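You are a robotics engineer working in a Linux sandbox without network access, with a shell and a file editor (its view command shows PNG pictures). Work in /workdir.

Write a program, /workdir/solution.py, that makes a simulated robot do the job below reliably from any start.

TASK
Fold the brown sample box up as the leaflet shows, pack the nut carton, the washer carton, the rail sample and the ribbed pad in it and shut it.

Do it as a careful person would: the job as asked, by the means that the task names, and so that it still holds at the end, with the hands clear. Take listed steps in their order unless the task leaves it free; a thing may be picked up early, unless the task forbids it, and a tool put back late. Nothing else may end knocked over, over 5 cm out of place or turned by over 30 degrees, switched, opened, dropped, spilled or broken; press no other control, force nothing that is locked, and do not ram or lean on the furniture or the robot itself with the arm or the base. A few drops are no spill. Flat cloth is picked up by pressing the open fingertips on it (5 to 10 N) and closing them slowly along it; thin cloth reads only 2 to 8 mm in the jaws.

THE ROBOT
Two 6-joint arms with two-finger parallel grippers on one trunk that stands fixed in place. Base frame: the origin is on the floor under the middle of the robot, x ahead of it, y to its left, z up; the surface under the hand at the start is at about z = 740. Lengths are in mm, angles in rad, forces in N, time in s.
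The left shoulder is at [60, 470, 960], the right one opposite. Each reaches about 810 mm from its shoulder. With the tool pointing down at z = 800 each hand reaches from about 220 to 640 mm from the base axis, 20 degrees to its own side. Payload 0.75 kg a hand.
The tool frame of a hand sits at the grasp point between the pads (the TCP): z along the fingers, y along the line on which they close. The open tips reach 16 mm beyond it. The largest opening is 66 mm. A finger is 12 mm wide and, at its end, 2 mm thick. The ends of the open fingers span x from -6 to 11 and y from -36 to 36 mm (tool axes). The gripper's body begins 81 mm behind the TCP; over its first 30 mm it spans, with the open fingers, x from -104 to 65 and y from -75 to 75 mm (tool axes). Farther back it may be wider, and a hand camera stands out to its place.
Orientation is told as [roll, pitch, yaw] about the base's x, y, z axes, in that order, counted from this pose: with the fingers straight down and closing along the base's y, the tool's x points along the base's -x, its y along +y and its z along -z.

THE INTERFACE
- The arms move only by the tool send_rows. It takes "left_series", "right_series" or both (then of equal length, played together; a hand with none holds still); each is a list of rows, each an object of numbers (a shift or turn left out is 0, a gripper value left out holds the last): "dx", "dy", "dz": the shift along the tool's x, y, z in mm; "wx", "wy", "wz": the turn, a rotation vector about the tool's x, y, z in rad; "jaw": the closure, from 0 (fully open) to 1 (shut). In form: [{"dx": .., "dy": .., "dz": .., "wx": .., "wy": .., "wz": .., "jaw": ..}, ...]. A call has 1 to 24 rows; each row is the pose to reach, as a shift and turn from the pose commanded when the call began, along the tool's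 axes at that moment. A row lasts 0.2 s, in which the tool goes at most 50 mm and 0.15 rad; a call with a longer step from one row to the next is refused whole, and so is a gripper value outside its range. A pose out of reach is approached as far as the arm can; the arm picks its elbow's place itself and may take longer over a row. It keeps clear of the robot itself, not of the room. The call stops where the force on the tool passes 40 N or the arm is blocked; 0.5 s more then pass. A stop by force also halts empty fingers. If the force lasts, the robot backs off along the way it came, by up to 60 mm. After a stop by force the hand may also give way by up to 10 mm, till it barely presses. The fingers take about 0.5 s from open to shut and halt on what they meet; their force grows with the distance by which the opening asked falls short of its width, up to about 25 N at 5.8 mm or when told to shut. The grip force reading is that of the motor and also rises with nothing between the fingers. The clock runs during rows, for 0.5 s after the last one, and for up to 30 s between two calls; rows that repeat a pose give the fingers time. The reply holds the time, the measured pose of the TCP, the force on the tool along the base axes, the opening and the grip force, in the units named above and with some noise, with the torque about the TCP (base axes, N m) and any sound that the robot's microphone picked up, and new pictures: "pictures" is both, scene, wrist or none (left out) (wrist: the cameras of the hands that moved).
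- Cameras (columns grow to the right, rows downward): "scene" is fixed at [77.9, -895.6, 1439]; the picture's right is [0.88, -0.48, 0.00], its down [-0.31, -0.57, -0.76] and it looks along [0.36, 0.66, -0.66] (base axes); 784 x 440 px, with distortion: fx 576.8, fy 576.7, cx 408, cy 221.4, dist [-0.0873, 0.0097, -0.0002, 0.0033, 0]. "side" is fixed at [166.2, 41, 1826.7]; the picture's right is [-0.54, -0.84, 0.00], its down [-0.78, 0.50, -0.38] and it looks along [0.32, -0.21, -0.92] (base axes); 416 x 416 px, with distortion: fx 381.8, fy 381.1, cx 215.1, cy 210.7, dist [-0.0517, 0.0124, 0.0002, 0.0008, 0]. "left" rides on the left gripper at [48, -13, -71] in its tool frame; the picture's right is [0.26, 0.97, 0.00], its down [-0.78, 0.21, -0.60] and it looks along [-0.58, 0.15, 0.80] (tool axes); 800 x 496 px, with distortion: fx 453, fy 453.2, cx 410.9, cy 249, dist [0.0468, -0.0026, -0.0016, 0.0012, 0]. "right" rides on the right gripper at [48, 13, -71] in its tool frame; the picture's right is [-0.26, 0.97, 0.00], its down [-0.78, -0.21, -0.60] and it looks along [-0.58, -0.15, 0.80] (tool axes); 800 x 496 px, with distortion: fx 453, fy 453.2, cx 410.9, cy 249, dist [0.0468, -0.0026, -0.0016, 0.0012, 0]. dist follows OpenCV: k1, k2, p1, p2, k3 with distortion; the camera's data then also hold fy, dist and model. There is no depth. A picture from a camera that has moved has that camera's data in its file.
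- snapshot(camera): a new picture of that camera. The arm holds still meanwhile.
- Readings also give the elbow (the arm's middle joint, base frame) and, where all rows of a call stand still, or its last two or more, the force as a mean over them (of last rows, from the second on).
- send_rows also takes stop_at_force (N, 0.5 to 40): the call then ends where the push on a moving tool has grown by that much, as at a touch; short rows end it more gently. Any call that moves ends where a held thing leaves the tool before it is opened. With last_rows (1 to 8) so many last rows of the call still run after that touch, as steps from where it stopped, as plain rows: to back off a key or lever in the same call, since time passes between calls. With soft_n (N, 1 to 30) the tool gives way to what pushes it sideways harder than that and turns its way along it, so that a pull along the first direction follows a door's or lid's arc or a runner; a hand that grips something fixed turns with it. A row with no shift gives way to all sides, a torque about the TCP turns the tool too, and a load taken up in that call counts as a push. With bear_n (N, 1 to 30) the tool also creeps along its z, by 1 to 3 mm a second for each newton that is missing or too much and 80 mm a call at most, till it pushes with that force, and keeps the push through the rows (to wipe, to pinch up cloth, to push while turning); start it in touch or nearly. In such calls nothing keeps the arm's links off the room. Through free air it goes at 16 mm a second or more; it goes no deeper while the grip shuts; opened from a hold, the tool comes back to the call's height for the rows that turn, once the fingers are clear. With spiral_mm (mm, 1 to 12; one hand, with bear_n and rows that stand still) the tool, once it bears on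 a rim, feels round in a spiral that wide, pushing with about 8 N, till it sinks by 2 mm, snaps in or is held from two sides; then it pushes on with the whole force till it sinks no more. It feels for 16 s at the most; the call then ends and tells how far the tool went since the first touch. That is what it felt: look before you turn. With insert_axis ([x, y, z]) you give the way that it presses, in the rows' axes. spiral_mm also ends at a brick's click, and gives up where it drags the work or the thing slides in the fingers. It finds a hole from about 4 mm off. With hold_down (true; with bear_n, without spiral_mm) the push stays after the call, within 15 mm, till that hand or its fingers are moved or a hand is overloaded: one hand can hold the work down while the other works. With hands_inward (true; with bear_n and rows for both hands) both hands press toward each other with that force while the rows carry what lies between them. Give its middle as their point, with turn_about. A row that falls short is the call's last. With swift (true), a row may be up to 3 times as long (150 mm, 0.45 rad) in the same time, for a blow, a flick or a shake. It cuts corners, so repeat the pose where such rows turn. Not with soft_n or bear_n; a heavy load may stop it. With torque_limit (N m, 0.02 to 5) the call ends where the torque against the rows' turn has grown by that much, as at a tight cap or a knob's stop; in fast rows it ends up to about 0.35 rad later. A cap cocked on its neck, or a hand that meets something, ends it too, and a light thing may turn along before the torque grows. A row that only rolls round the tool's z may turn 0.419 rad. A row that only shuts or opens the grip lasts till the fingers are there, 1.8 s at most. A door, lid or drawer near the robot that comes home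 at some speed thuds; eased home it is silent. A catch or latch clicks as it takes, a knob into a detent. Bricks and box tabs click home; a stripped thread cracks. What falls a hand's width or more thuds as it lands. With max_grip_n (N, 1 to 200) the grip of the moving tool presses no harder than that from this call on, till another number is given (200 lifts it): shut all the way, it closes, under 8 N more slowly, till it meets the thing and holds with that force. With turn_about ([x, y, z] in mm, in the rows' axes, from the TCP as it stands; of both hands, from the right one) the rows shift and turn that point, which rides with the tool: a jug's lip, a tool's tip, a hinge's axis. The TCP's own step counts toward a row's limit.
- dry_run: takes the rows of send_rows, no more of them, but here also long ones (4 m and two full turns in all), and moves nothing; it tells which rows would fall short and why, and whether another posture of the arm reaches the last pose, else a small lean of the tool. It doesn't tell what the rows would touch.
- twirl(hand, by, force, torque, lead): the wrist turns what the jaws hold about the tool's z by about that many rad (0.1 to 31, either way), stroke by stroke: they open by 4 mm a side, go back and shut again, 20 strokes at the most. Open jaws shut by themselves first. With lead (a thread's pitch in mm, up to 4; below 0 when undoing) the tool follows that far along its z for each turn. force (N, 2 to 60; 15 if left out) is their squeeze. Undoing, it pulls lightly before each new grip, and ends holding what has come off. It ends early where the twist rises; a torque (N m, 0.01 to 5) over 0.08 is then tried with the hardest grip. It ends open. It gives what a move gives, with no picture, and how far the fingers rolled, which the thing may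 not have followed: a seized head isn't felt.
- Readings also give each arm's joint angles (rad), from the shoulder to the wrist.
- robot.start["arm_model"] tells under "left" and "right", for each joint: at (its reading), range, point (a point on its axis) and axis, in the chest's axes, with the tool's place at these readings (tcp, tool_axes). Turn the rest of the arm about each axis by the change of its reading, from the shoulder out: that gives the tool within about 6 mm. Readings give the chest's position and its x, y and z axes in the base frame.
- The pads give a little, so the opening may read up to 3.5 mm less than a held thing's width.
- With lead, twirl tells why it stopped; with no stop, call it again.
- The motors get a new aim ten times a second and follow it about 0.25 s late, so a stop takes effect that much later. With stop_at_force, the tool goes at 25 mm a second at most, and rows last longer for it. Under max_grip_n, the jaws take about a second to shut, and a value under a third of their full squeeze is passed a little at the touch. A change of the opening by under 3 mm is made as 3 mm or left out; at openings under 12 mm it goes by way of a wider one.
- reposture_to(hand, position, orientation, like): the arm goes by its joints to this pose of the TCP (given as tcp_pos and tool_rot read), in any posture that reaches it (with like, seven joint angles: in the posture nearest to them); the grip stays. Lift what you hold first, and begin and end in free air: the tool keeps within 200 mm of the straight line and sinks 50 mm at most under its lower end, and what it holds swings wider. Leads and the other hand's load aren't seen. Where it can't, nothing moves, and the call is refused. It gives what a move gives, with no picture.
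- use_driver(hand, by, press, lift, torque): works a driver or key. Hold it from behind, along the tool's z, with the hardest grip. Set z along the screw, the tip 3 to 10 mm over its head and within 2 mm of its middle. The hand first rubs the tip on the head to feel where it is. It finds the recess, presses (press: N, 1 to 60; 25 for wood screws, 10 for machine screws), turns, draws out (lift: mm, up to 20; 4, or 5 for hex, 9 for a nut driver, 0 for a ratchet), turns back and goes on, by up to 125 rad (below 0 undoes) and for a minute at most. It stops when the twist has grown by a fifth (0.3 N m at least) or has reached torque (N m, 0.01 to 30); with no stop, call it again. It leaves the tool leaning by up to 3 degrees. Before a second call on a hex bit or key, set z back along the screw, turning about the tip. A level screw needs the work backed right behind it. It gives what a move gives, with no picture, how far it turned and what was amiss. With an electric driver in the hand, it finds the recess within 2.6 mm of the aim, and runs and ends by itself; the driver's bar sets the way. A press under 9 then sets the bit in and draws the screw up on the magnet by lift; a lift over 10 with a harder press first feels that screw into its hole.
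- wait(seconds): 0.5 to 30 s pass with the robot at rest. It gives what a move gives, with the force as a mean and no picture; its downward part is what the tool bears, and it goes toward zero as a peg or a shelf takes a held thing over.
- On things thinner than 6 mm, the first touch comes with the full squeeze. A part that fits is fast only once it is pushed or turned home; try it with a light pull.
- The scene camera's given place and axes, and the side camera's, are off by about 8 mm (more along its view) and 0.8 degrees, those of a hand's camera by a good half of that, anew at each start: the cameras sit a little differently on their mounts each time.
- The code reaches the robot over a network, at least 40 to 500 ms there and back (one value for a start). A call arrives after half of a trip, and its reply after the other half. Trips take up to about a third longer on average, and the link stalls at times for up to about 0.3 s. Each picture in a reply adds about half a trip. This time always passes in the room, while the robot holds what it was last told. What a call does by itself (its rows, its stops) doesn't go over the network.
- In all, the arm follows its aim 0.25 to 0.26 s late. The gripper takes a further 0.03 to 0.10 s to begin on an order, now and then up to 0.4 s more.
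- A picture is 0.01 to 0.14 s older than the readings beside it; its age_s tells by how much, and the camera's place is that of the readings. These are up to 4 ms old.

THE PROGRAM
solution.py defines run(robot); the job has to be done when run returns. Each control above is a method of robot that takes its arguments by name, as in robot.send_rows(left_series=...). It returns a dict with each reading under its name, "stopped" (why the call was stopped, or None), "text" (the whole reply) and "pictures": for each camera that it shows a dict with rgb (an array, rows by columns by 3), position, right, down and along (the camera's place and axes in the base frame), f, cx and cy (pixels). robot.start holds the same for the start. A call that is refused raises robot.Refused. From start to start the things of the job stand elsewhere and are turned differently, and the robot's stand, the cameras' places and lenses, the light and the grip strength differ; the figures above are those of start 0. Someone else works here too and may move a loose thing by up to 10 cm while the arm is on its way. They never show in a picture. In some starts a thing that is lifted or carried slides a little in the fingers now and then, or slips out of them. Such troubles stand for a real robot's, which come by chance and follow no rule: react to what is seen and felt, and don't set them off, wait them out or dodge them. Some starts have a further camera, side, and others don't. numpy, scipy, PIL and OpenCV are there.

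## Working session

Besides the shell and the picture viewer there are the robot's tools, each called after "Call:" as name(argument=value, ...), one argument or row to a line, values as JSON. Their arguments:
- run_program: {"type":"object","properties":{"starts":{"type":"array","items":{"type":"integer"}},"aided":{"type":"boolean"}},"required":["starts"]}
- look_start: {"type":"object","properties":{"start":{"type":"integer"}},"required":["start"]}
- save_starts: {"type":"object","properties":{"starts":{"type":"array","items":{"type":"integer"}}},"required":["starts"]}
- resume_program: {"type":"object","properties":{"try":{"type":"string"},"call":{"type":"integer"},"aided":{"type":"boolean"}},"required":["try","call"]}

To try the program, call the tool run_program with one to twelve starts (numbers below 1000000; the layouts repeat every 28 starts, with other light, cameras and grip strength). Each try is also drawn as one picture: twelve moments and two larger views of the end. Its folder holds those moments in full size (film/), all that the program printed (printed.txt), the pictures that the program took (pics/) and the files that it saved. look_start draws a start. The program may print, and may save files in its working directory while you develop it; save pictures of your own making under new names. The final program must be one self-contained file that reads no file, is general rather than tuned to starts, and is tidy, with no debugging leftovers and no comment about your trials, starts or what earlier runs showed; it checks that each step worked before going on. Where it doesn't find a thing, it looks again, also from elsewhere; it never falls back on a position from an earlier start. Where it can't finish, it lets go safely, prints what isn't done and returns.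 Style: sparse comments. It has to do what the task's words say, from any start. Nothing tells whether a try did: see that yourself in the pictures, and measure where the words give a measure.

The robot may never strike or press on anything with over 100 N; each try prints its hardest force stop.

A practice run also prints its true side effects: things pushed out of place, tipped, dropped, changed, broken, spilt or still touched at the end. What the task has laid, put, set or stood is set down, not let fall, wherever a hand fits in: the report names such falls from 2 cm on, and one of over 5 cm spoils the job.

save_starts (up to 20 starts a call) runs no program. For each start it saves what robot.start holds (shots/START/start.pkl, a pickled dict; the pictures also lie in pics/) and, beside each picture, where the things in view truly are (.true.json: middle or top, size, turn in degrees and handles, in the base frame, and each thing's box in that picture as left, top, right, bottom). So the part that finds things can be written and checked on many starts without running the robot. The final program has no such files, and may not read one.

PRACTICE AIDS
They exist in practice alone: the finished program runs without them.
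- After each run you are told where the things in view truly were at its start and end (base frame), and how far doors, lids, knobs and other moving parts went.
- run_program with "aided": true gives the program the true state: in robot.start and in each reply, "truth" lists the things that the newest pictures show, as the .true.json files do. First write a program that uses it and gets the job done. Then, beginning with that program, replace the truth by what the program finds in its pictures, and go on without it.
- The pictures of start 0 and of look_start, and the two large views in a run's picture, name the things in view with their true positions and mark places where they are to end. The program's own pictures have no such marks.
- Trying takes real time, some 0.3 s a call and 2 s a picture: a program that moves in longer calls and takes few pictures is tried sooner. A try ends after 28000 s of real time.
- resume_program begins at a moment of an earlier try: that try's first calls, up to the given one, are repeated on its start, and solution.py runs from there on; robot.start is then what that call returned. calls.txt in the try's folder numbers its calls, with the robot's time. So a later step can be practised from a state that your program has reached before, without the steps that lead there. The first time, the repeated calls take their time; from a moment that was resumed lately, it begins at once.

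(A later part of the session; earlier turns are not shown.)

```bash
cd /workdir && cat src/f_job.py
```

```text
# ---------------------------------------------------------------- the job

# Where both arms reach every crease, for a lid that points to the left.
WORK_POSE = (402.0, -45.0, np.radians(-8))
# Tip and leans for the right hand; the left one mirrors them.
SURVEY = (((400, -140, 280), (-80, 0, -20)), ((440, -350, 300), (0, 0, 0)), ((300, -330, 300), (0, 10, 0)),
          ((330, -130, 290), (0, 5, -10)), ((400, -260, 280), (90, 0, -10)), ((470, -300, 250), (150, -20, -5)))
SURVEY_SHIFTS = (0, 0, 0), (40, -30, 30), (-30, -10, 40)
# Views of the blank in the box frame, for the hand at its front wall and the hand at its lid.
FORE_VIEWS = (((30, -150, 150), (90, 0, 10)), ((40, -20, 110), (90, 8, -25)), ((-60, -130, 130), (0, 0, -15)),
              ((0, -40, 140), (-90, 0, -25)))
AFT_VIEWS = (((0, 250, 150), (90, 0, 25)), ((40, 170, 130), (80, 0, 35)), ((-60, 220, 130), (0, 0, 25)),
             ((0, 260, 160), (-90, 0, 10)))
FRONT_VIEW = Way((-20, -160, 210), tool(90, 0, 3), OPEN, NO_FORCE, 0)
LID_VIEW = Way((20, 240, 210), tool(90, 0, 33), OPEN, NO_FORCE, 0)
SIDE_VIEWS = {s: FRONT_VIEW._replace(at=(60 * s - 10, -175, 165)) for s in (1, -1)}
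BACK_VIEW = LID_VIEW._replace(at=(45, 170, 215))
WING_VIEWS = {s: LID_VIEW._replace(at=(40 * s + 20, 210, 220)) for s in (1, -1)}
STAND_BACK = Way((0, -260, 170), tool(90), OPEN, NO_FORCE, 0)
AFT_STAND_BACK = Way((-30, 330, 225), tool(-90, 0, 20))
OVER_LID = 225.0
# The part of the floor that the fingers reach and the lid's wings and flap leave free, and each item's place in it.
INSIDE_MIDDLE, INSIDE_HALF = np.array([(0, 4.5), (67, 60.5)])
SLOTS = {'nut carton': (46, 28), 'washer carton': (-46, 28), 'rail sample': (0, 18), 'ribbed pad': (-43, -37)}
TRIES = 4
Held = namedtuple('Held', 'hand item origin axes offset')


def arc(hinge, out, angle, radius, push=0.0, squeeze=0.0):
    """The waypoint on a panel's outer face, pushing it round its hinge and squeezing it toward the hinge."""
    along, round_ = heading(angle, out, Z), heading(angle + 90, out, Z)
    return Way(hinge + HINGE_Z * (Z - round_) + radius * along, force=push * round_ - squeeze * along)


def lid_way(wall, lid, radius, push=1.0):
    """The waypoint on the lid's outside; under a low lid the finger meets it at its far edge."""
    hinge, slope = PANELS['back wall'].hinge + WALL * heading(wall, V, Z), wall + lid
    if slope >= 45:
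        return arc(hinge, V, slope, radius, push)
    way = arc(hinge, V, slope, LID, push)
    return way._replace(at=way.at - (LID - radius) * heading(45, V, Z))


def corner_way(lid, flap, push):
    """One finger on the lid and the other on its flap."""
    upper = lid_way(90, lid, 123).at
    hinge = PANELS['back wall'].hinge + WALL * Z + LID * heading(90 + lid, V, Z)
    span = upper - arc(hinge, V, 90 + lid + flap, 24).at
    return Way(upper, tool(0, 0, -np.degrees(np.arctan2(span[2], span[1]))), norm(span), (0, push, -0.5), 1)


class Job:
    """The fore hand works on the front wall's side of the box, the aft hand on the lid's side."""

    def __init__(self, robot):
        self.arms, self.troubles = Arms(robot), (Trouble, robot.Refused)
        self.calibration = Calibration(self.arms.hands)
        self.box = self.fore = self.aft = self.holder = None
        self.angles, self.unsure = dict.fromkeys(PANELS, 0.0), []
        self.free = np.zeros(MAP_X.shape, bool)
        self.places, self.packed, self.held = {}, [], None

    def move(self, paths, **options):
        self.arms.move(self.box, paths, **options)

    def rise(self, hand, height):
        """Let off the force and go straight up, if the hand is lower."""
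        at = TABLE.local(hand.aim[0])
        self.arms.move(TABLE, {hand: [Way(force=NO_FORCE, finger=0), Way((*at[:2], max(at[2], height)))]}, step=20)

    def bear_down(self, hands, force):
        """Make up the pressure of hands that touch, going by what they feel."""
        self.arms.move(TABLE, {hand: [Way(force=hand.force - (force - hand.felt[2]) * Z)] for hand in hands})

    def touch(self, hand, at):
        """Come down on the table; gives the shift that makes the touch a light one."""
        self.move({hand: [Way(at), Way(force=-2 * Z)]}, step=3)
        return np.clip((hand.felt[2] - 10) / 3.5, -2, 8) * Z

    # ------------------------------------------------------------ finding the things

    def survey(self, shift=(0, 0, 0)):
        views = []
        for hand in self.arms.hands:
            self.rise(hand, 240)
        for at, leans in SURVEY:
            paths = {hand: [Way(np.add(at, shift) * [1, hand.side, 1], Frame(flip=hand.side).tool(tool(*leans)), OPEN)]
                     for hand in self.arms.hands}
            self.arms.move(TABLE, paths, step=40, hold=1)
            views += [self.arms.view(hand) for hand in self.arms.hands]
        return views

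    def calibrate(self, views):
        """Refine the calibration and the pose of the blank; tells whether both hands saw it."""
        calibration, known = self.calibration, len(self.calibration.sightings)
        self.box = find_blank(views)
        calibration.frames.append(self.box)
        for spans in ((60, 40, 25, 12, 6, 4), (24, 12, 6, 3), (8, 4, 3)):
            del calibration.sightings[known:]
            good = {view.hand for view in views if calibration.add_blank(view, spans)}
            self.box = calibration.solve()
        return len(good) == 2

    def find_things(self):
        for shift in SURVEY_SHIFTS:
            views = self.survey(shift)
            for view in views:
                self.calibration.add_fingers(view)
            if not self.calibrate(views):
                continue
            self.fore, self.aft = (self.arms.right, self.arms.left)[::self.box.flip]
            self.free |= sum(view.top_down(view.table) > 0.9 for view in views) > 0
            for item in ITEMS:
                self.note_item(item, views)
            if len(self.places) == len(ITEMS):
                break
        if self.fore is None:
            raise Trouble('the flat box was not found')

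    def note_item(self, item, views, near=None, radius=0):
        sightings = [s for s in (sight_item(view, item, near, radius) for view in views) if s]
        if sightings:
            self.set_place(item, max(sightings, key=lambda s: s.score))
        return bool(sightings)

    def set_place(self, item, sighting):
        if item in self.places:
            old = self.places[item]
            self.free |= footprint(old.frame, [outline(old.size, 12)]) > 0
        self.places[item] = sighting

    def room(self, item):
        """How far each cell of the table is from everything but this item and the flat box."""
        own = self.places[item]
        taken = ~(self.free | (blank_print(self.box) | footprint(own.frame, [outline(own.size, 14)]) > 0))
        taken = cv2.morphologyEx(taken.astype(np.uint8), cv2.MORPH_OPEN, np.ones((3, 3)))
        for other, place in self.places.items():
            if other != item:
                taken |= footprint(place.frame, [outline(place.size)])
        return distance_to(taken)

    def look(self, hand, way):
        """Measure the box's pose and hinge angles from about this waypoint."""
        for shift in ((0, 0, 0), (-40, 0, 50), (30, 0, 100)):
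            self.move({hand: [way._replace(at=np.add(way.at, shift))]}, hold=1)
            view = self.arms.view(hand)
            state = locate_box(view, self.box, self.angles, self.unsure)
            if state:
                (self.box, self.angles), self.unsure = state, []
                return view
        raise Trouble('the box is not where it was')

    # ------------------------------------------------------------ handling the samples

    def in_box(self, item):
        return self.angles['front wall'] > 45 and (abs(self.box.local(self.places[item].frame.origin)) < (95, 76, 1)).all()

    def hand_for(self, item):
        if self.in_box(item):
            return self.fore
        return self.arms.left if self.places[item].frame.pose[1] > 0 else self.arms.right

    def packing_lean(self, hand):
        return 20 if hand is self.aft else 5

    def grasp_for(self, item, lid_up):
        hand = self.hand_for(item)
        return choose_grasp(hand, self.places[item], self.packing_lean(hand), self.room(item), lid_up and self.work_frame())

    def travel(self, hand, at, axes, height, **options):
        """Go to a point given in the base frame, at no less than that height, and over the lid if it is in the way."""
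        here, there = TABLE.local(hand.aim[0]), TABLE.local(at)
        height = max(here[2], there[2], height)
        if self.angles['back wall'] > 10:
            track = self.box.local(TABLE.point(np.linspace(here, there, 20)))
            if (abs(track[:, :2] - (0, 165)) < (190, 95)).all(1).any() and norm((there - here)[:2]) > 60:
                height = max(height, OVER_LID)
        ways = [Way((*here[:2], height), finger=0), Way((*there[:2], height), axes), Way(there)]
        self.arms.move(TABLE, {hand: ways}, **options)

    def make_way(self, hand):
        """Take the other hand out of this one's way to the box."""
        other = hand.mate
        if self.angles['back wall'] > 10 and norm(self.box.local(other.aim[0])[:2]) < 250:
            way = STAND_BACK if other is self.fore else AFT_STAND_BACK
            self.travel(other, self.box.point(way.at), self.box.tool(way.axes), 120)

    def search(self, item):
        """Look for an item that is not where it was: from above that place first, then all over the table."""
        if item in self.places:
            hand, near = self.hand_for(item), self.places[item].frame.origin
            outward = unit((near - hand.shoulder) * [1, 1, 0])
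            self.make_way(hand)
            for swing in (0, 0.9):
                facing = turn((np.arctan2(outward[1], outward[0]) + swing * hand.side) * Z)
                self.travel(hand, near - 110 * facing[:, 0] + 250 * Z, facing @ tool(0), 250, hold=1)
                if self.note_item(item, [self.arms.view(hand)], near, 220):
                    return
        if not any(self.note_item(item, self.survey(shift)) for shift in SURVEY_SHIFTS):
            raise Trouble(f'the {item.name} was not found')

    def approach(self, item):
        """Come down over the item till two looks agree on where it lies; gives the hand and the grasp."""
        if item not in self.places:
            self.search(item)
        for _ in range(2 * TRIES):
            hand, grasp = self.hand_for(item), self.grasp_for(item, self.angles['back wall'] > 10)
            self.make_way(hand)
            self.arms.move(TABLE, {hand: [Way(width=OPEN)]})
            self.travel(hand, grasp.tip + grasp.axes @ HOVER, grasp.axes, 90, hold=1)
            grasp = self.follow(hand, item, grasp, 20)
            if grasp:
                self.arms.move(TABLE, {hand: [Way(TABLE.local(grasp.tip + grasp.axes @ CLOSE_BY), grasp.axes)]},
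                               step=15, hold=1)
                grasp = self.follow(hand, item, grasp, 8)
            if grasp:
                return hand, grasp
        raise Trouble(f'the {item.name} could not be approached')

    def follow(self, hand, item, grasp, tolerance):
        """Look at the item again and shift the grasp with it; None if it lies farther off than that."""
        before = self.places[item]
        if not self.note_item(item, [self.arms.view(hand)], before.frame.origin, 130):
            self.search(item)
            return None
        change = before.frame.gap(self.places[item].frame)
        swing = wrap(change[2], np.pi / 2 if before.size[0] == before.size[1] else np.pi)
        if norm(change[:2]) > tolerance or abs(swing) > tolerance / 45 or before.size != self.places[item].size:
            return None
        tip = grasp.tip + [*change[:2], 0]
        return Grasp(tip, hand.lean_in(tip, turn(swing * Z) @ grasp.axes), grasp.strain)

    def grip(self, hand, item, grasp):
        place = self.places[item]
        at, width = TABLE.local(grasp.tip) + CARD * Z * self.in_box(item), place.size[1]
        opening = min(width + 12, OPEN) if self.in_box(item) else OPEN
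        self.arms.move(TABLE, {hand: [Way(at + 22 * Z, width=opening), Way(at)]}, step=6, hold=1)
        self.arms.move(TABLE, {hand: [Way(width=width - 9)]}, hold=4)
        tip, axes = hand.tip()
        self.held = Held(hand, item, place, grasp.axes, axes.T @ ((grasp.tip - tip) * [1, 1, 0]) * [1, 0, 1])
        self.check_held()
        self.arms.move(TABLE, {hand: [Way(at + 38 * Z)]}, step=10, carrying=True)
        self.check_held()

    def holding(self):
        return self.held and -5 < self.held.hand.opening - self.held.origin.size[1] < 16

    def check_held(self):
        if not self.holding():
            raise Trouble(f'the {self.held.item.name} is not in the fingers')

    def set_down(self, target, floor=0.0):
        """Lower the held item till it rests at the target, let go and draw back."""
        hand, item, _, _, offset = self.held
        at = TABLE.local(target.frame.point(grip_point(target) + floor * Z) - hand.aim[1] @ offset)
        self.arms.move(TABLE, {hand: [Way(at + 26 * Z)]}, step=12, hold=1, carrying=True)
        self.check_held()
        self.arms.move(TABLE, {hand: [Way(at + 22 * Z), Way(at + 10 * Z)]}, step=6, carrying=True)
        self.arms.move(TABLE, {hand: [Way(at), Way(force=-2 * Z)]}, step=4, hold=1)
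        self.arms.move(TABLE, {hand: [Way(width=min(hand.opening + 10, OPEN))]}, hold=3)
        self.held = None
        self.set_place(item, target)
        self.arms.move(TABLE, {hand: [Way(at + 25 * Z, force=NO_FORCE), Way(at + 70 * Z)]}, step=10)

    def carry(self, target, axes, floor=0.0):
        hand = self.held.hand
        height = 88 if floor or self.in_box(self.held.item) else 45
        self.travel(hand, target.frame.point(height * Z), axes, height, step=25, carrying=True)
        self.set_down(target, floor)

    def work_frame(self):
        x, y, yaw = WORK_POSE
        return Frame(x, y * self.box.flip, yaw * self.box.flip, self.box.flip)

    def slide_frames(self):
        gap = self.box.gap(self.work_frame())
        return [self.box.moved(t * gap) for t in np.linspace(0, 1, 9)]

    def box_distance(self):
        """How far each cell of the table is from the box and from its way to the working place."""
        return distance_to(sum(map(blank_print, self.slide_frames())))

    def needs_parking(self, item):
        place = self.places[item]
        in_the_way = self.box_distance()[cells(place.frame.point(edge_points(place.size)))].min() < 26
        return in_the_way or self.grasp_for(item, True).strain > 5

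    def parking(self, hand, item, grasp):
        """A free spot near by, clear of the box and easy to reach, and the tool's axes there."""
        place, room, box = self.places[item], self.room(item), self.box_distance()
        spots = np.stack([MAP_X, MAP_Y, np.full_like(MAP_X, TABLE_Z)], -1)[::2, ::2].reshape(-1, 3)
        reach = norm((spots - hand.shoulder)[:, :2], axis=1)
        spots = spots[(reach > 300) & (reach < 560) & (spots[:, 1] * hand.side < -60) & (spots[:, 0] > 290)]
        options = []
        for swing in np.radians([0, 30, -30, 60, -60, 90, -90]):
            body = cells(spots[:, None] + edge_points(place.size) @ (turn(swing * Z) @ place.frame.axes).T)
            fingers = cells(spots[:, None] + np.outer([-42, 42], turn(swing * Z) @ grasp.axes[:, 1]))
            slack = np.min([room[body].min(1) - 16, box[body].min(1) - 34, room[fingers].min(1) - 8], 0)
            merit = np.minimum(slack, 12) - 0.04 * norm(spots - place.frame.origin, axis=1) - 2 * abs(swing)
            options += [(merit[k], spots[k], swing) for k in np.argsort(-merit)[:240:6] if slack[k] > -10]
        for _, spot, swing in sorted(options, key=lambda option: -option[0]):
            axes = turn(swing * Z) @ grasp.axes
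            q, parked = hand.joints(spot, axes), place._replace(frame=Frame(*spot[:2], place.frame.pose[2] + swing))
            if (q[4] > 0.2 and abs(q[5]) < 2.8 and abs(q[5] - hand.joints(*grasp[:2])[5]) < 2.5
                    and clearance(spot, axes, TABLE, PLATFORM) > 10
                    and choose_grasp(hand, parked, self.packing_lean(hand), room, self.work_frame()).strain < 1):
                return parked, axes
        raise Trouble(f'there is no free spot for the {item.name}')

    def park(self, hand, item, grasp):
        parked, axes = self.parking(hand, item, grasp)
        self.grip(hand, item, grasp)
        self.carry(parked, axes)

    def clear_way(self):
        """Set the samples that lie in the box's way, or are hard to reach, on a better spot."""
        for item in ITEMS:
            if item in self.places and self.needs_parking(item):
                for _ in range(TRIES):
                    hand, grasp = self.approach(item)
                    if not self.needs_parking(item):
                        break
                    self.park(hand, item, grasp)
                self.rise(hand, 150)

    def gap_in_box(self, item, spots, half):
        """How far a rectangle with these half sides keeps from the packed items, for each spot in the box."""
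        gaps = [np.full(len(spots), 99.0)]
        for other in self.packed:
            if other != item:
                points = self.box.local(self.places[other].frame.point(edge_points(self.places[other].size)))
                gaps.append((abs(spots[:, None] - points[:, :2]) - half).max(2).min(1))
        return np.min(gaps, 0)

    def slot(self, item):
        """The item's own place in the box, shifted as far as the packed items ask."""
        size, (u, v) = self.places[item].size, SLOTS[item.name]
        half = np.array([size[1], size[0]]) / 2
        spots = np.mgrid[-66:67:2.0, -66:67:2.0].reshape(2, -1).T + INSIDE_MIDDLE
        rim = (INSIDE_HALF - half - abs(spots - INSIDE_MIDDLE)).min(1)
        gap = np.minimum(self.gap_in_box(item, spots, half), self.gap_in_box(item, spots, (half[0] + 8, 8)) + 4)
        merit = np.minimum(np.minimum(gap, 10), rim + 10) - 0.1 * norm(spots - INSIDE_MIDDLE - (u, v * self.box.flip), axis=1)
        place = self.box.point((*spots[merit.argmax()], 0))
        return self.places[item]._replace(frame=Frame(*place[:2], self.box.pose[2] + np.pi / 2))

    def lies_well(self, item):
        """Whether the item lies in the box, clear of the others and of the lid's wings and flap."""
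        place = self.places[item]
        points = self.box.local(place.frame.point(edge_points(place.size)))[:, :2]
        inner = [self.places[other].frame.local(self.box.point(np.pad(points, ((0, 0), (0, 1)))))
                 for other in self.packed]
        overlaps = [(np.divide(self.places[other].size[:2], 2) - abs(p[:, :2])).min(1).max()
                    for other, p in zip(self.packed, inner)]
        return (abs(points - INSIDE_MIDDLE) < INSIDE_HALF + (13, 7)).all() and max(overlaps, default=0) < 2

    def put_in(self, item):
        for _ in range(TRIES):
            hand, grasp = self.approach(item)
            if grasp.strain <= 5 or self.in_box(item):
                break
            self.park(hand, item, grasp)
        else:
            raise Trouble(f'the {item.name} cannot be gripped squarely')
        target, sign = self.slot(item), 1 if hand is self.aft else -1
        self.grip(hand, item, grasp)
        self.carry(target, self.box.tool(tool(-90 * sign, 0, sign * self.packing_lean(hand))), CARD)

    def pack(self, item):
        for _ in range(TRIES):
            if item not in self.places or not self.in_box(item):
                self.put_in(item)
            self.make_way(self.fore)
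            self.rise(self.fore, 120)
            spot = self.box.local(self.places[item].frame.origin)
            view = self.look(self.fore, Way(spot + [0, -55, 130], tool(90, 0, -5), OPEN))
            if not self.note_item(item, [view], self.box.origin, 130):
                self.search(item)
            elif self.lies_well(item):
                self.packed.append(item)
                return
            else:
                self.put_in(item)
        raise Trouble(f'the {item.name} does not lie well in the box')

    # ------------------------------------------------------------ bringing the blank within reach

    def drag(self):
        """Slide the blank to the working place under the fingertips of both hands."""
        frames = self.slide_frames()
        edge = max(MAP_X[self.free.sum(1) > 60].min() + 45, 285)
        spots = {self.fore: [(u, v) for v in (-152, -100, -55, 0) for u in (0, 55, -55)],
                 self.aft: [(u, v) for v in (245, 220, 195, 165) for u in (0, 40, 70, -60)]}
        down, touch, slide, up = {}, {}, {}, {}
        for hand, sign in ((self.fore, -1), (self.aft, 1)):
            spot = max(((u, v, CARD) for u, v in spots[hand]),
                       key=lambda p: min(frames[0].point(p)[0], frames[-1].point(p)[0], edge))
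            track = np.array([TABLE.local(frame.point(spot)) for frame in frames])
            axes = max((frames[-1].tool(tool(90, 0, lean * sign)) for lean in (15, 5, -8)),
                       key=lambda axes: min(0.45, *(hand.joints(p, axes)[4] for p in TABLE.point(track))))
            pulls = 5 * unit(np.gradient(track, axis=0))
            self.rise(hand, 90)
            down[hand] = [Way(track[0] + 90 * Z, axes, 10, NO_FORCE, 0), Way(track[0] + 10 * Z)]
            touch[hand] = [Way(track[0]), Way(force=-5 * Z)]
            slide[hand] = list(zip(track, pulls))
            up[hand] = [Way(force=NO_FORCE), Way(track[-1] + 15 * Z)]
        self.arms.move(TABLE, down)
        self.arms.move(TABLE, touch, step=4, hold=1)
        self.bear_down(touch, 16)
        presses = {hand: hand.force for hand in slide}
        self.arms.move(TABLE, {hand: [Way(p, force=presses[hand] + pull) for p, pull in slide[hand]] for hand in slide},
                       step=40, hold=2)
        self.arms.move(TABLE, {hand: [Way(force=presses[hand])] + up[hand] for hand in up}, step=8)
        self.free |= blank_print(self.box) * (MAP_X > edge - 45) > 0
        self.box = frames[-1]

    def view_blank(self, count):
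        views = []
        for hand in self.arms.hands:
            self.rise(hand, 90)
        for (fore_at, fore_leans), (aft_at, aft_leans) in zip(FORE_VIEWS[:count], AFT_VIEWS):
            self.move({self.fore: [Way(fore_at, tool(*fore_leans), OPEN)],
                       self.aft: [Way(aft_at, tool(*aft_leans), OPEN)]}, hold=1)
            views += [self.arms.view(hand) for hand in self.arms.hands]
        if not self.calibrate(views):
            self.calibrate(self.survey())

    def place_blank(self):
        for _ in range(6):
            gap = self.box.gap(self.work_frame())
            if norm(gap[:2]) < 9 and abs(gap[2]) < 0.045:
                break
            self.clear_way()
            self.drag()
            self.view_blank(1)
        gap = self.box.gap(self.work_frame())
        if norm(gap[:2]) > 25 or abs(gap[2]) > 0.12:
            raise Trouble('the flat box could not be brought within reach')
        self.clear_way()
        self.view_blank(4)
```

```bash
cd /workdir && cat src/c_see.py src/d_box.py
```

```text
# ---------------------------------------------------------------- seeing

MAP_CELL = 4.0
MAP_X, MAP_Y = np.meshgrid(np.arange(100, 900, MAP_CELL), np.arange(-700, 700, MAP_CELL), indexing='ij')


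def sample(image, pixels):
    pixels = pixels.astype(np.float32)
    return cv2.remap(image.astype(np.float32), pixels[..., 0], pixels[..., 1], cv2.INTER_LINEAR)


def cells(points):
    """Map indices of points on the table."""
    index = np.rint((points[..., :2] - [MAP_X[0, 0], MAP_Y[0, 0]]) / MAP_CELL).astype(int)
    return index[..., 0].clip(0, MAP_X.shape[0] - 1), index[..., 1].clip(0, MAP_X.shape[1] - 1)


def fill_hull(mask, pixels):
    cv2.fillConvexPoly(mask, cv2.convexHull(np.rint(pixels * 8).astype(np.int32)), 1, shift=3)


class View:
    """A hand camera's picture, with its colours told relative to the table's green."""

    def __init__(self, hand, picture):
        self.hand, self.opening, self.lens = hand, hand.opening, picture
        axes = Rotation.from_matrix(camera_axes(picture) @ hand.mount[1].T).as_matrix()
        self.q = hand.inverse(np.asarray(picture['position']) - axes @ hand.mount[0], axes)
        self.rgb = cv2.GaussianBlur(np.asarray(picture['rgb'], np.float32), (0, 0), 0.9)
        self.size = self.rgb.shape[:2]
        red, green, blue = np.log(self.rgb + 4).transpose(2, 0, 1)
        tone = np.stack([red - green, blue - green, green], -1)
        clear = FINGERS.silhouette(self, self.fingers(hand.mount_error)) == 0
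        greenish = tone[clear & (tone[..., 0] < -0.13) & (tone[..., 1] < -0.08) & (green > 3.6)]
        if len(greenish) > 8000 or hand.green is None:
            hand.green = np.median(greenish, 0) if len(greenish) else np.array([-0.23, -0.24, 4.7])
        self.red, self.blue, self.light = (tone - hand.green).transpose(2, 0, 1)
        self.clear = clear
        lit = clear & (self.light > -1.0)
        metal = (self.red + self.blue > 0.23) & (self.light > 0.15)
        self.table = lit & (self.red < 0.14) & (abs(self.blue) < 0.17) & ~metal
        self.card = lit & (abs(self.red - 0.42) < 0.22) & (abs(self.blue + 0.12) < 0.24)

    def fingers(self, mount_error):
        place, axes = self.hand.mount[0] + mount_error[:3], turn(mount_error[3:]) @ self.hand.mount[1]
        return np.array([axes.T] * 2), (np.outer([0.5, -0.5], self.opening * V) - place) @ axes

    def camera(self):
        return self.hand.camera(self.q, self.hand.offsets, self.hand.mount_error)

    def project(self, points):
        """Pixels of points given in the camera's axes."""
        k1, k2, p1, p2, _ = self.lens['dist']
        x, y = (np.clip(points[..., k] / np.maximum(points[..., 2], 1), -6, 6) for k in (0, 1))
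        r2 = np.minimum(x * x + y * y, 1.5)
        gain = 1 + k1 * r2 + k2 * r2 * r2
        x, y = x * gain + 2 * p1 * x * y + p2 * (r2 + 2 * x * x), y * gain + p1 * (r2 + 2 * y * y) + 2 * p2 * x * y
        return np.stack([self.lens['cx'] + self.lens['f'] * x, self.lens['cy'] + self.lens['fy'] * y], -1)

    def on_table(self, pixel, height):
        """Where the ray through a pixel comes down to that height; None if it is too far for how low the camera is."""
        place, axes = self.camera()
        ray = axes @ [(pixel[0] - self.lens['cx']) / self.lens['f'], (pixel[1] - self.lens['cy']) / self.lens['fy'], 1]
        drop = place[2] - TABLE_Z - height
        return place - ray * drop / ray[2] if unit(ray)[2] < -np.clip(drop / 250, 0.2, 0.45) else None

    def top_down(self, image, height=0.0):
        place, axes = self.camera()
        points = (np.stack([MAP_X, MAP_Y, np.full_like(MAP_X, TABLE_Z + height)], -1) - place) @ axes
        return sample(image, self.project(points))


class Shape:
    """Convex parts, given by their corners and sampled along their edges."""

    def __init__(self, parts):
        rows = []
        for part, corners in enumerate(parts):
            hull = ConvexHull(corners)
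            for (face, k), other in np.ndenumerate(hull.neighbors):
                first, second = hull.equations[[face, other], :3]
                if face < other and first @ second < 0.9999:
                    a, b = hull.points[np.delete(hull.simplices[face], k)]
                    rows += [[part, 0 < t < 1, *(a + t * (b - a)), *unit(b - a), *first, *second]
                             for t in np.linspace(0, 1, int(norm(b - a) / 4) + 2)]
        rows = np.array(rows)
        self.part, self.inner = rows[:, 0].astype(int), rows[:, 1] > 0
        self.vectors = rows[:, 2:].reshape(-1, 4, 3)

    def placed(self, poses, chosen=slice(None)):
        """Points, edge directions and the two face normals, for poses (axes, origins) of the parts."""
        axes, origins = poses[0][self.part[chosen]], poses[1][self.part[chosen]]
        points, along, first, second = np.einsum('nij,nkj->kni', axes, self.vectors[chosen])
        return points + origins, along, first, second

    def silhouette(self, view, poses, chosen=True):
        points = self.placed(poses)[0]
        pixels, mask = view.project(points), np.zeros(view.size, np.uint8)
        for part in np.unique(self.part[(points[:, 2] > 10) & chosen]):
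            fill_hull(mask, pixels[(self.part == part) & (points[:, 2] > 10)])
        return mask


def prism(outline, height):
    return [(u, v, z) for u, v in outline for z in (0, height)]


FINGER = np.array([(-1.63, -0.09, 15.85), (6.82, 0.08, 16.24), (8.4, 2.24, 15), (-1.6, 2.2, 15),
                   (-25.1, 6.2, -51), (21.3, 28.8, -48.2), (21, 7, -48), (-25, 28, -51)])
FINGERS = Shape([FINGER, FINGER * [1, -1, 1]])


def in_camera(camera, frame, poses):
    place, axes = camera
    return axes.T @ frame.axes @ poses[0], (frame.point(poses[1]) - place) @ axes


def match_edges(view, shape, poses, inside, outside, span, usable):
    """For the samples on the shape's silhouette, the nearest step from inside to outside."""
    points, along, first, second = shape.placed(poses)
    pixels = view.project(points)
    normals = unit(view.project(points + along) - pixels)[:, ::-1] * [1, -1]
    normals *= np.sign(((view.project(points + first + second) - pixels) * normals).sum(1))[:, None]
    rim = ((points * first).sum(1) * (points * second).sum(1) < 0) & (points[:, 2] > 30) & shape.inner & usable
    rim &= (pixels > 0).all(1) & (pixels < view.size[::-1]).all(1)
    rim &= sample(shape.silhouette(view, poses), pixels[:, None] + normals[:, None] * [[3], [7]]).max(1) < 0.1
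    chosen = np.flatnonzero(rim)
    if not len(chosen):
        return chosen, pixels[chosen], normals[chosen], 0
    offsets = np.arange(-span - 3, span + 3.1, 0.5)
    lines = pixels[chosen, None] + normals[chosen, None] * offsets[:, None]
    rgb, within, without = (sample(image, lines) for image in (view.rgb, inside, outside))
    strength = norm(rgb[:, 8:-4] - rgb[:, 4:-8], axis=2) * (within[:, :-12] > 0.5) * (without[:, 12:] > 0.5)
    strength /= 1 + (offsets[6:-6] / span) ** 2
    best, found = strength.argmax(1), strength.max(1) > 5
    seen = ((within + without)[:, [0, -1]] > 0.5).all(1)
    return chosen[found], lines[found, best[found] + 6], normals[chosen[found]], int((seen | found).sum())


Fit = namedtuple('Fit', 'x covariance inliers share')


def fit_edges(view, shape, place, sigma, inside, outside, spans, usable=True):
    """Adjust the parameters of place(x), a priori zero +- sigma, till the shape's edges match the picture."""
    sigma = np.array(sigma, float)
    x = np.zeros(len(sigma))
    for span in spans:
        chosen, pixels, normals, seen = match_edges(view, shape, place(x), inside, outside, span, usable)
        scale = max(span / 4, 1.0)

        def misfit(y):
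            return ((view.project(shape.placed(place(y), chosen)[0]) - pixels) * normals).sum(1)

        slopes = np.array([(misfit(x + d) - misfit(x - d)) / (2 * d.sum()) for d in np.diag(sigma / 100)])
        for _ in range(5):
            errors = misfit(x)
            weighted = slopes * 0.2 / (scale ** 2 + errors ** 2)
            covariance = np.linalg.inv(weighted @ slopes.T + np.diag(sigma ** -2))
            x = x - covariance @ (weighted @ errors + x / sigma ** 2)
    inliers = int((abs(misfit(x)) < 2).sum())
    return Fit(x, covariance, inliers, inliers / max(seen, 1))


# ---------------------------------------------------------------- the box

def rectangle(u0, u1, v0, v1):
    return [(u0, v0), (u1, v0), (u1, v1), (u0, v1)]


def mirrored(outline, s):
    return [(s * u, v) for u, v in outline]


CARD = 3.0
HINGE_Z = 1.4
WALL = 48.0
LID = 143.1

# Each panel: the one it hangs on, a point of its hinge, the way it points when flat, its outline.
Panel = namedtuple('Panel', 'parent hinge out outline')
PANELS = {
    'floor': Panel(None, None, None, rectangle(-96.3, 96.3, -76.6, 76.6)),
    'front wall': Panel('floor', -76.6 * V, -V, rectangle(-97.8, 97.8, -124.6, -76.6)),
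    'wall top': Panel('front wall', -124.6 * V, -V, rectangle(-93.5, 93.5, -131.5, -124.6)),
    'inner wall': Panel('wall top', -131.5 * V, -V, [(-93.4, -131.5), (93.4, -131.5), (91.5, -176.1), (-91.5, -176.1)]),
    'back wall': Panel('floor', 76.6 * V, V, rectangle(-96, 96, 76.6, 124.5)),
    'lid': Panel('back wall', 124.5 * V, V, rectangle(-92, 92, 124.5, 267.6)),
    'flap': Panel('lid', 267.6 * V, V, [(-86.9, 267.6), (86.9, 267.6), (75.2, 306.9), (-75.2, 306.9)]),
}
for _s in (1, -1):
    PANELS['tab', _s] = Panel('inner wall', -176.1 * V, -V, rectangle(37.3 * _s, 69.5 * _s, -179.1, -176.1))
    PANELS['side', _s] = Panel('floor', 96.3 * _s * U, _s * U, rectangle(96.3 * _s, 144.9 * _s, -73.3, 73.3))
    PANELS['front ear', _s] = Panel(('side', _s), -73.3 * V, -V, mirrored(
        [(99.5, -73.3), (143, -73.3), (143, -111.8), (133, -131.8), (99.5, -131.8)], _s))
    PANELS['back ear', _s] = Panel(('side', _s), 73.3 * V, V, mirrored(
        [(99.4, 73.3), (142.4, 73.3), (142.4, 108.7), (132.4, 128.6), (99.4, 128.6)], _s))
    PANELS['wing', _s] = Panel('lid', 92 * _s * U, _s * U, mirrored(
        [(92, 130.5), (104.6, 135), (117.4, 148.2), (131.6, 174.1), (131.6, 245.2), (92, 260.6)], _s))
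BOX = Shape([prism(panel.outline, CARD) for panel in PANELS.values()])


def panel_poses(angles):
    poses = {}
    for name, panel in PANELS.items():
        axes, origin = poses.get(panel.parent, (np.eye(3), np.zeros(3)))
        if angles.get(name):
            hinge, fold = panel.hinge + HINGE_Z * Z, turn(np.radians(angles[name]) * np.cross(panel.out, Z))
            axes, origin = axes @ fold, origin + axes @ (hinge - fold @ hinge)
        poses[name] = axes, origin
    return tuple(np.array(column) for column in zip(*poses.values()))


FLAT = panel_poses({})


def footprint(frame, outlines):
    mask = np.zeros(MAP_X.shape, np.uint8)
    for outline in outlines:
        points = frame.point(np.pad(outline, ((0, 0), (0, 1))))
        fill_hull(mask, (points[:, 1::-1] - [MAP_Y[0, 0], MAP_X[0, 0]]) / MAP_CELL)
    return mask


def blank_print(frame):
    return footprint(frame, [panel.outline for panel in PANELS.values()])


def find_blank(views):
    """Coarse pose of the flat blank, from anywhere on the table."""
    votes = [view.top_down(view.card.astype(float) - view.table) for view in views]
    evidence = sum(votes) / (sum(map(abs, votes)) + 0.5)
    middle, half, best = np.array(MAP_X.shape) // 2, 90, (0, None)
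    for yaw in np.radians(np.arange(0, 360, 3)):
        inside = blank_print(Frame(MAP_X[tuple(middle)], MAP_Y[tuple(middle)], yaw))
        pattern = 2.0 * inside - cv2.dilate(inside, np.ones((17, 17)))
        pattern = pattern[middle[0] - half:middle[0] + half + 1, middle[1] - half:middle[1] + half + 1]
        score = cv2.filter2D(evidence, -1, pattern, borderType=cv2.BORDER_CONSTANT) / abs(pattern).sum()
        cell = np.unravel_index(score.argmax(), score.shape)
        if score[cell] > best[0]:
            best = score[cell], (MAP_X[cell], MAP_Y[cell], yaw)
    if best[0] < 0.25:
        raise Trouble('the flat box is not to be seen')
    x, y, yaw = best[1]
    return Frame(x, y, wrap(yaw, np.pi), 1 if np.cos(yaw) > 0 else -1)


def carried_by(names):
    """Which samples of the box's edges lie on these panels or on those that hang on them."""
    carried = set(names)
    for name, panel in PANELS.items():
        if panel.parent in carried:
            carried.add(name)
    return np.array([name in carried for name in PANELS])[BOX.part]


def refit_box(view, frame, angles, spans, ignored=()):
    """The pose of the box and the angles of its bent hinges, from values close by; None if it isn't there."""
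    (place, axes), bent = view.camera(), [name for name in angles if angles[name]]

    def state(x):
        return frame.moved(x[:3]), {**angles, **{name: angles[name] + d for name, d in zip(bent, x[9:])}}

    def placed(x):
        moved, changed = state(x)
        return in_camera((place + x[3:6], turn(x[6:9]) @ axes), moved, panel_poses(changed))

    sigma = [10, 10, 0.04] + [0.6] * 3 + [0.002] * 3 + [3] * len(bent)
    fit = fit_edges(view, BOX, placed, sigma, view.card, view.table, spans, ~carried_by(ignored))
    return state(fit.x) if fit.inliers >= 25 and fit.share >= 0.6 else None


def agreement(view, frame, angles, ignored=()):
    """How well the box's silhouette covers the card and spares the table."""
    inside = BOX.silhouette(view, in_camera(view.camera(), frame, panel_poses(angles)), ~carried_by(ignored)) > 0
    return np.count_nonzero(inside & view.card) - np.count_nonzero(inside & view.table)


def read_back_wall(view, frame, angles):
    """Little of the back wall's own outline shows, so its angle is sought together with the lid's."""
    pairs = product(np.arange(0, 91, 2.0), np.arange(0, 93, 9.2))
    return max(pairs, key=lambda pair: agreement(view, frame, {**angles, 'back wall': pair[0], 'lid': pair[1]}))[0]


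def read_hinge(view, frame, angles, name, ignored):
    """A hinge's angle, by the silhouette and by the contrast along the panel's edges."""
    if name == 'back wall':
        return read_back_wall(view, frame, angles)
    contrast = np.hypot(*np.gradient(view.light)) * cv2.erode(view.clear.astype(np.uint8), np.ones((9, 9)))
    own = BOX.part == list(PANELS).index(name)

    def score(angle):
        guess = {**angles, name: angle}
        points = BOX.placed(in_camera(view.camera(), frame, panel_poses(guess)), own)[0]
        edges = np.minimum(sample(contrast, view.project(points)[None]), 0.06).mean()
        return agreement(view, frame, guess, ignored) + 30000 * edges

    return max(np.arange(-50 if angles[PANELS[name].parent] > 45 else 0, 112, 2.0), key=score)


def locate_box(view, frame, angles, unsure):
    """The pose of the box and its hinge angles; those named unsure may be anything."""
    spans = 24, 12, 6, 4
    for _ in range(2):
        start, guess = unsure and refit_box(view, frame, angles, spans, unsure) or (frame, angles)
        for k, name in enumerate(unsure):
            guess = {**guess, name: read_hinge(view, start, guess, name, unsure[k + 1:])}
        state = refit_box(view, start, guess, spans)
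        if state:
            return state
        pose = climb(lambda p: agreement(view, Frame(*p, frame.flip), guess), frame.pose, [30, 30, 0.15])
        frame = Frame(*pose, frame.flip)
    return None


class Calibration:
    """Joint offsets and camera mounts of both arms, from pictures of the flat blank."""

    SIGMA = np.array([0.04] * 6 + [3.5] * 3 + [0.007] * 3)
    NOISE = np.diag(np.array([0.5] * 3 + [0.002] * 3) ** 2)

    def __init__(self, hands):
        self.hands, self.frames, self.sightings, self.mounts = hands, [], [], []

    def add_fingers(self, view):
        dark = (view.light < -0.8) | (view.light < -0.3) & (view.blue > 0.1)
        ground = (view.light > -0.8) & (abs(view.blue + 0.05) < 0.2)
        fit = fit_edges(view, FINGERS, view.fingers, self.SIGMA[6:], dark, ground, (35, 20, 10, 5, 3))
        if fit.inliers >= 22 and fit.share >= 0.85:
            self.mounts.append((view.hand, fit.x, np.linalg.inv(np.linalg.cholesky(fit.covariance + 4 * self.NOISE))))

    def add_blank(self, view, spans):
        """Find the camera relative to the blank, which lies at about the newest of self.frames."""
        frame, (place, axes) = self.frames[-1], view.camera()

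        def camera(x):
            return place + x[:3], turn(x[3:]) @ axes

        fit = fit_edges(view, BOX, lambda x: in_camera(camera(x), frame, FLAT),
                        [20] * 3 + [0.06] * 3, view.card, view.table, spans)
        if fit.inliers < 50 or fit.share < 0.7:
            return False
        whiten = np.linalg.inv(np.linalg.cholesky(fit.covariance + self.NOISE))
        self.sightings.append((view.hand, view.q, len(self.frames) - 1, frame, camera(fit.x), whiten))
        return True

    def solve(self):
        def split(x):
            errors = dict(zip(self.hands, x[:24].reshape(2, 12)))
            return errors, [frame.moved(d) for frame, d in zip(self.frames, x[24:].reshape(-1, 3))]

        def residuals(x):
            errors, frames = split(x)
            terms = [whiten @ (errors[hand][6:] - seen) for hand, seen, whiten in self.mounts]
            for hand, q, k, then, (seen_place, seen_axes), whiten in self.sightings:
                place, axes = hand.camera(q, errors[hand][:6], errors[hand][6:])
                swing = then.axes @ frames[k].axes.T @ axes @ seen_axes.T
                terms.append(whiten @ np.r_[then.point(frames[k].local(place)) - seen_place, turn_vector(swing)])
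            return np.concatenate([x / sigma] + [term / (1 + term @ term / 40) ** 0.35 for term in terms])

        sigma = np.r_[self.SIGMA, self.SIGMA, [100, 100, 0.5] * len(self.frames)]
        start = np.concatenate([np.r_[hand.offsets, hand.mount_error] for hand in self.hands])
        x = least_squares(residuals, np.pad(start, (0, len(sigma) - 24)), x_scale=sigma, max_nfev=15).x
        errors, self.frames = split(x)
        for hand in self.hands:
            hand.offsets, hand.mount_error = errors[hand][:6], errors[hand][6:]
            hand.aim = hand.tip()
        return self.frames[-1]
```

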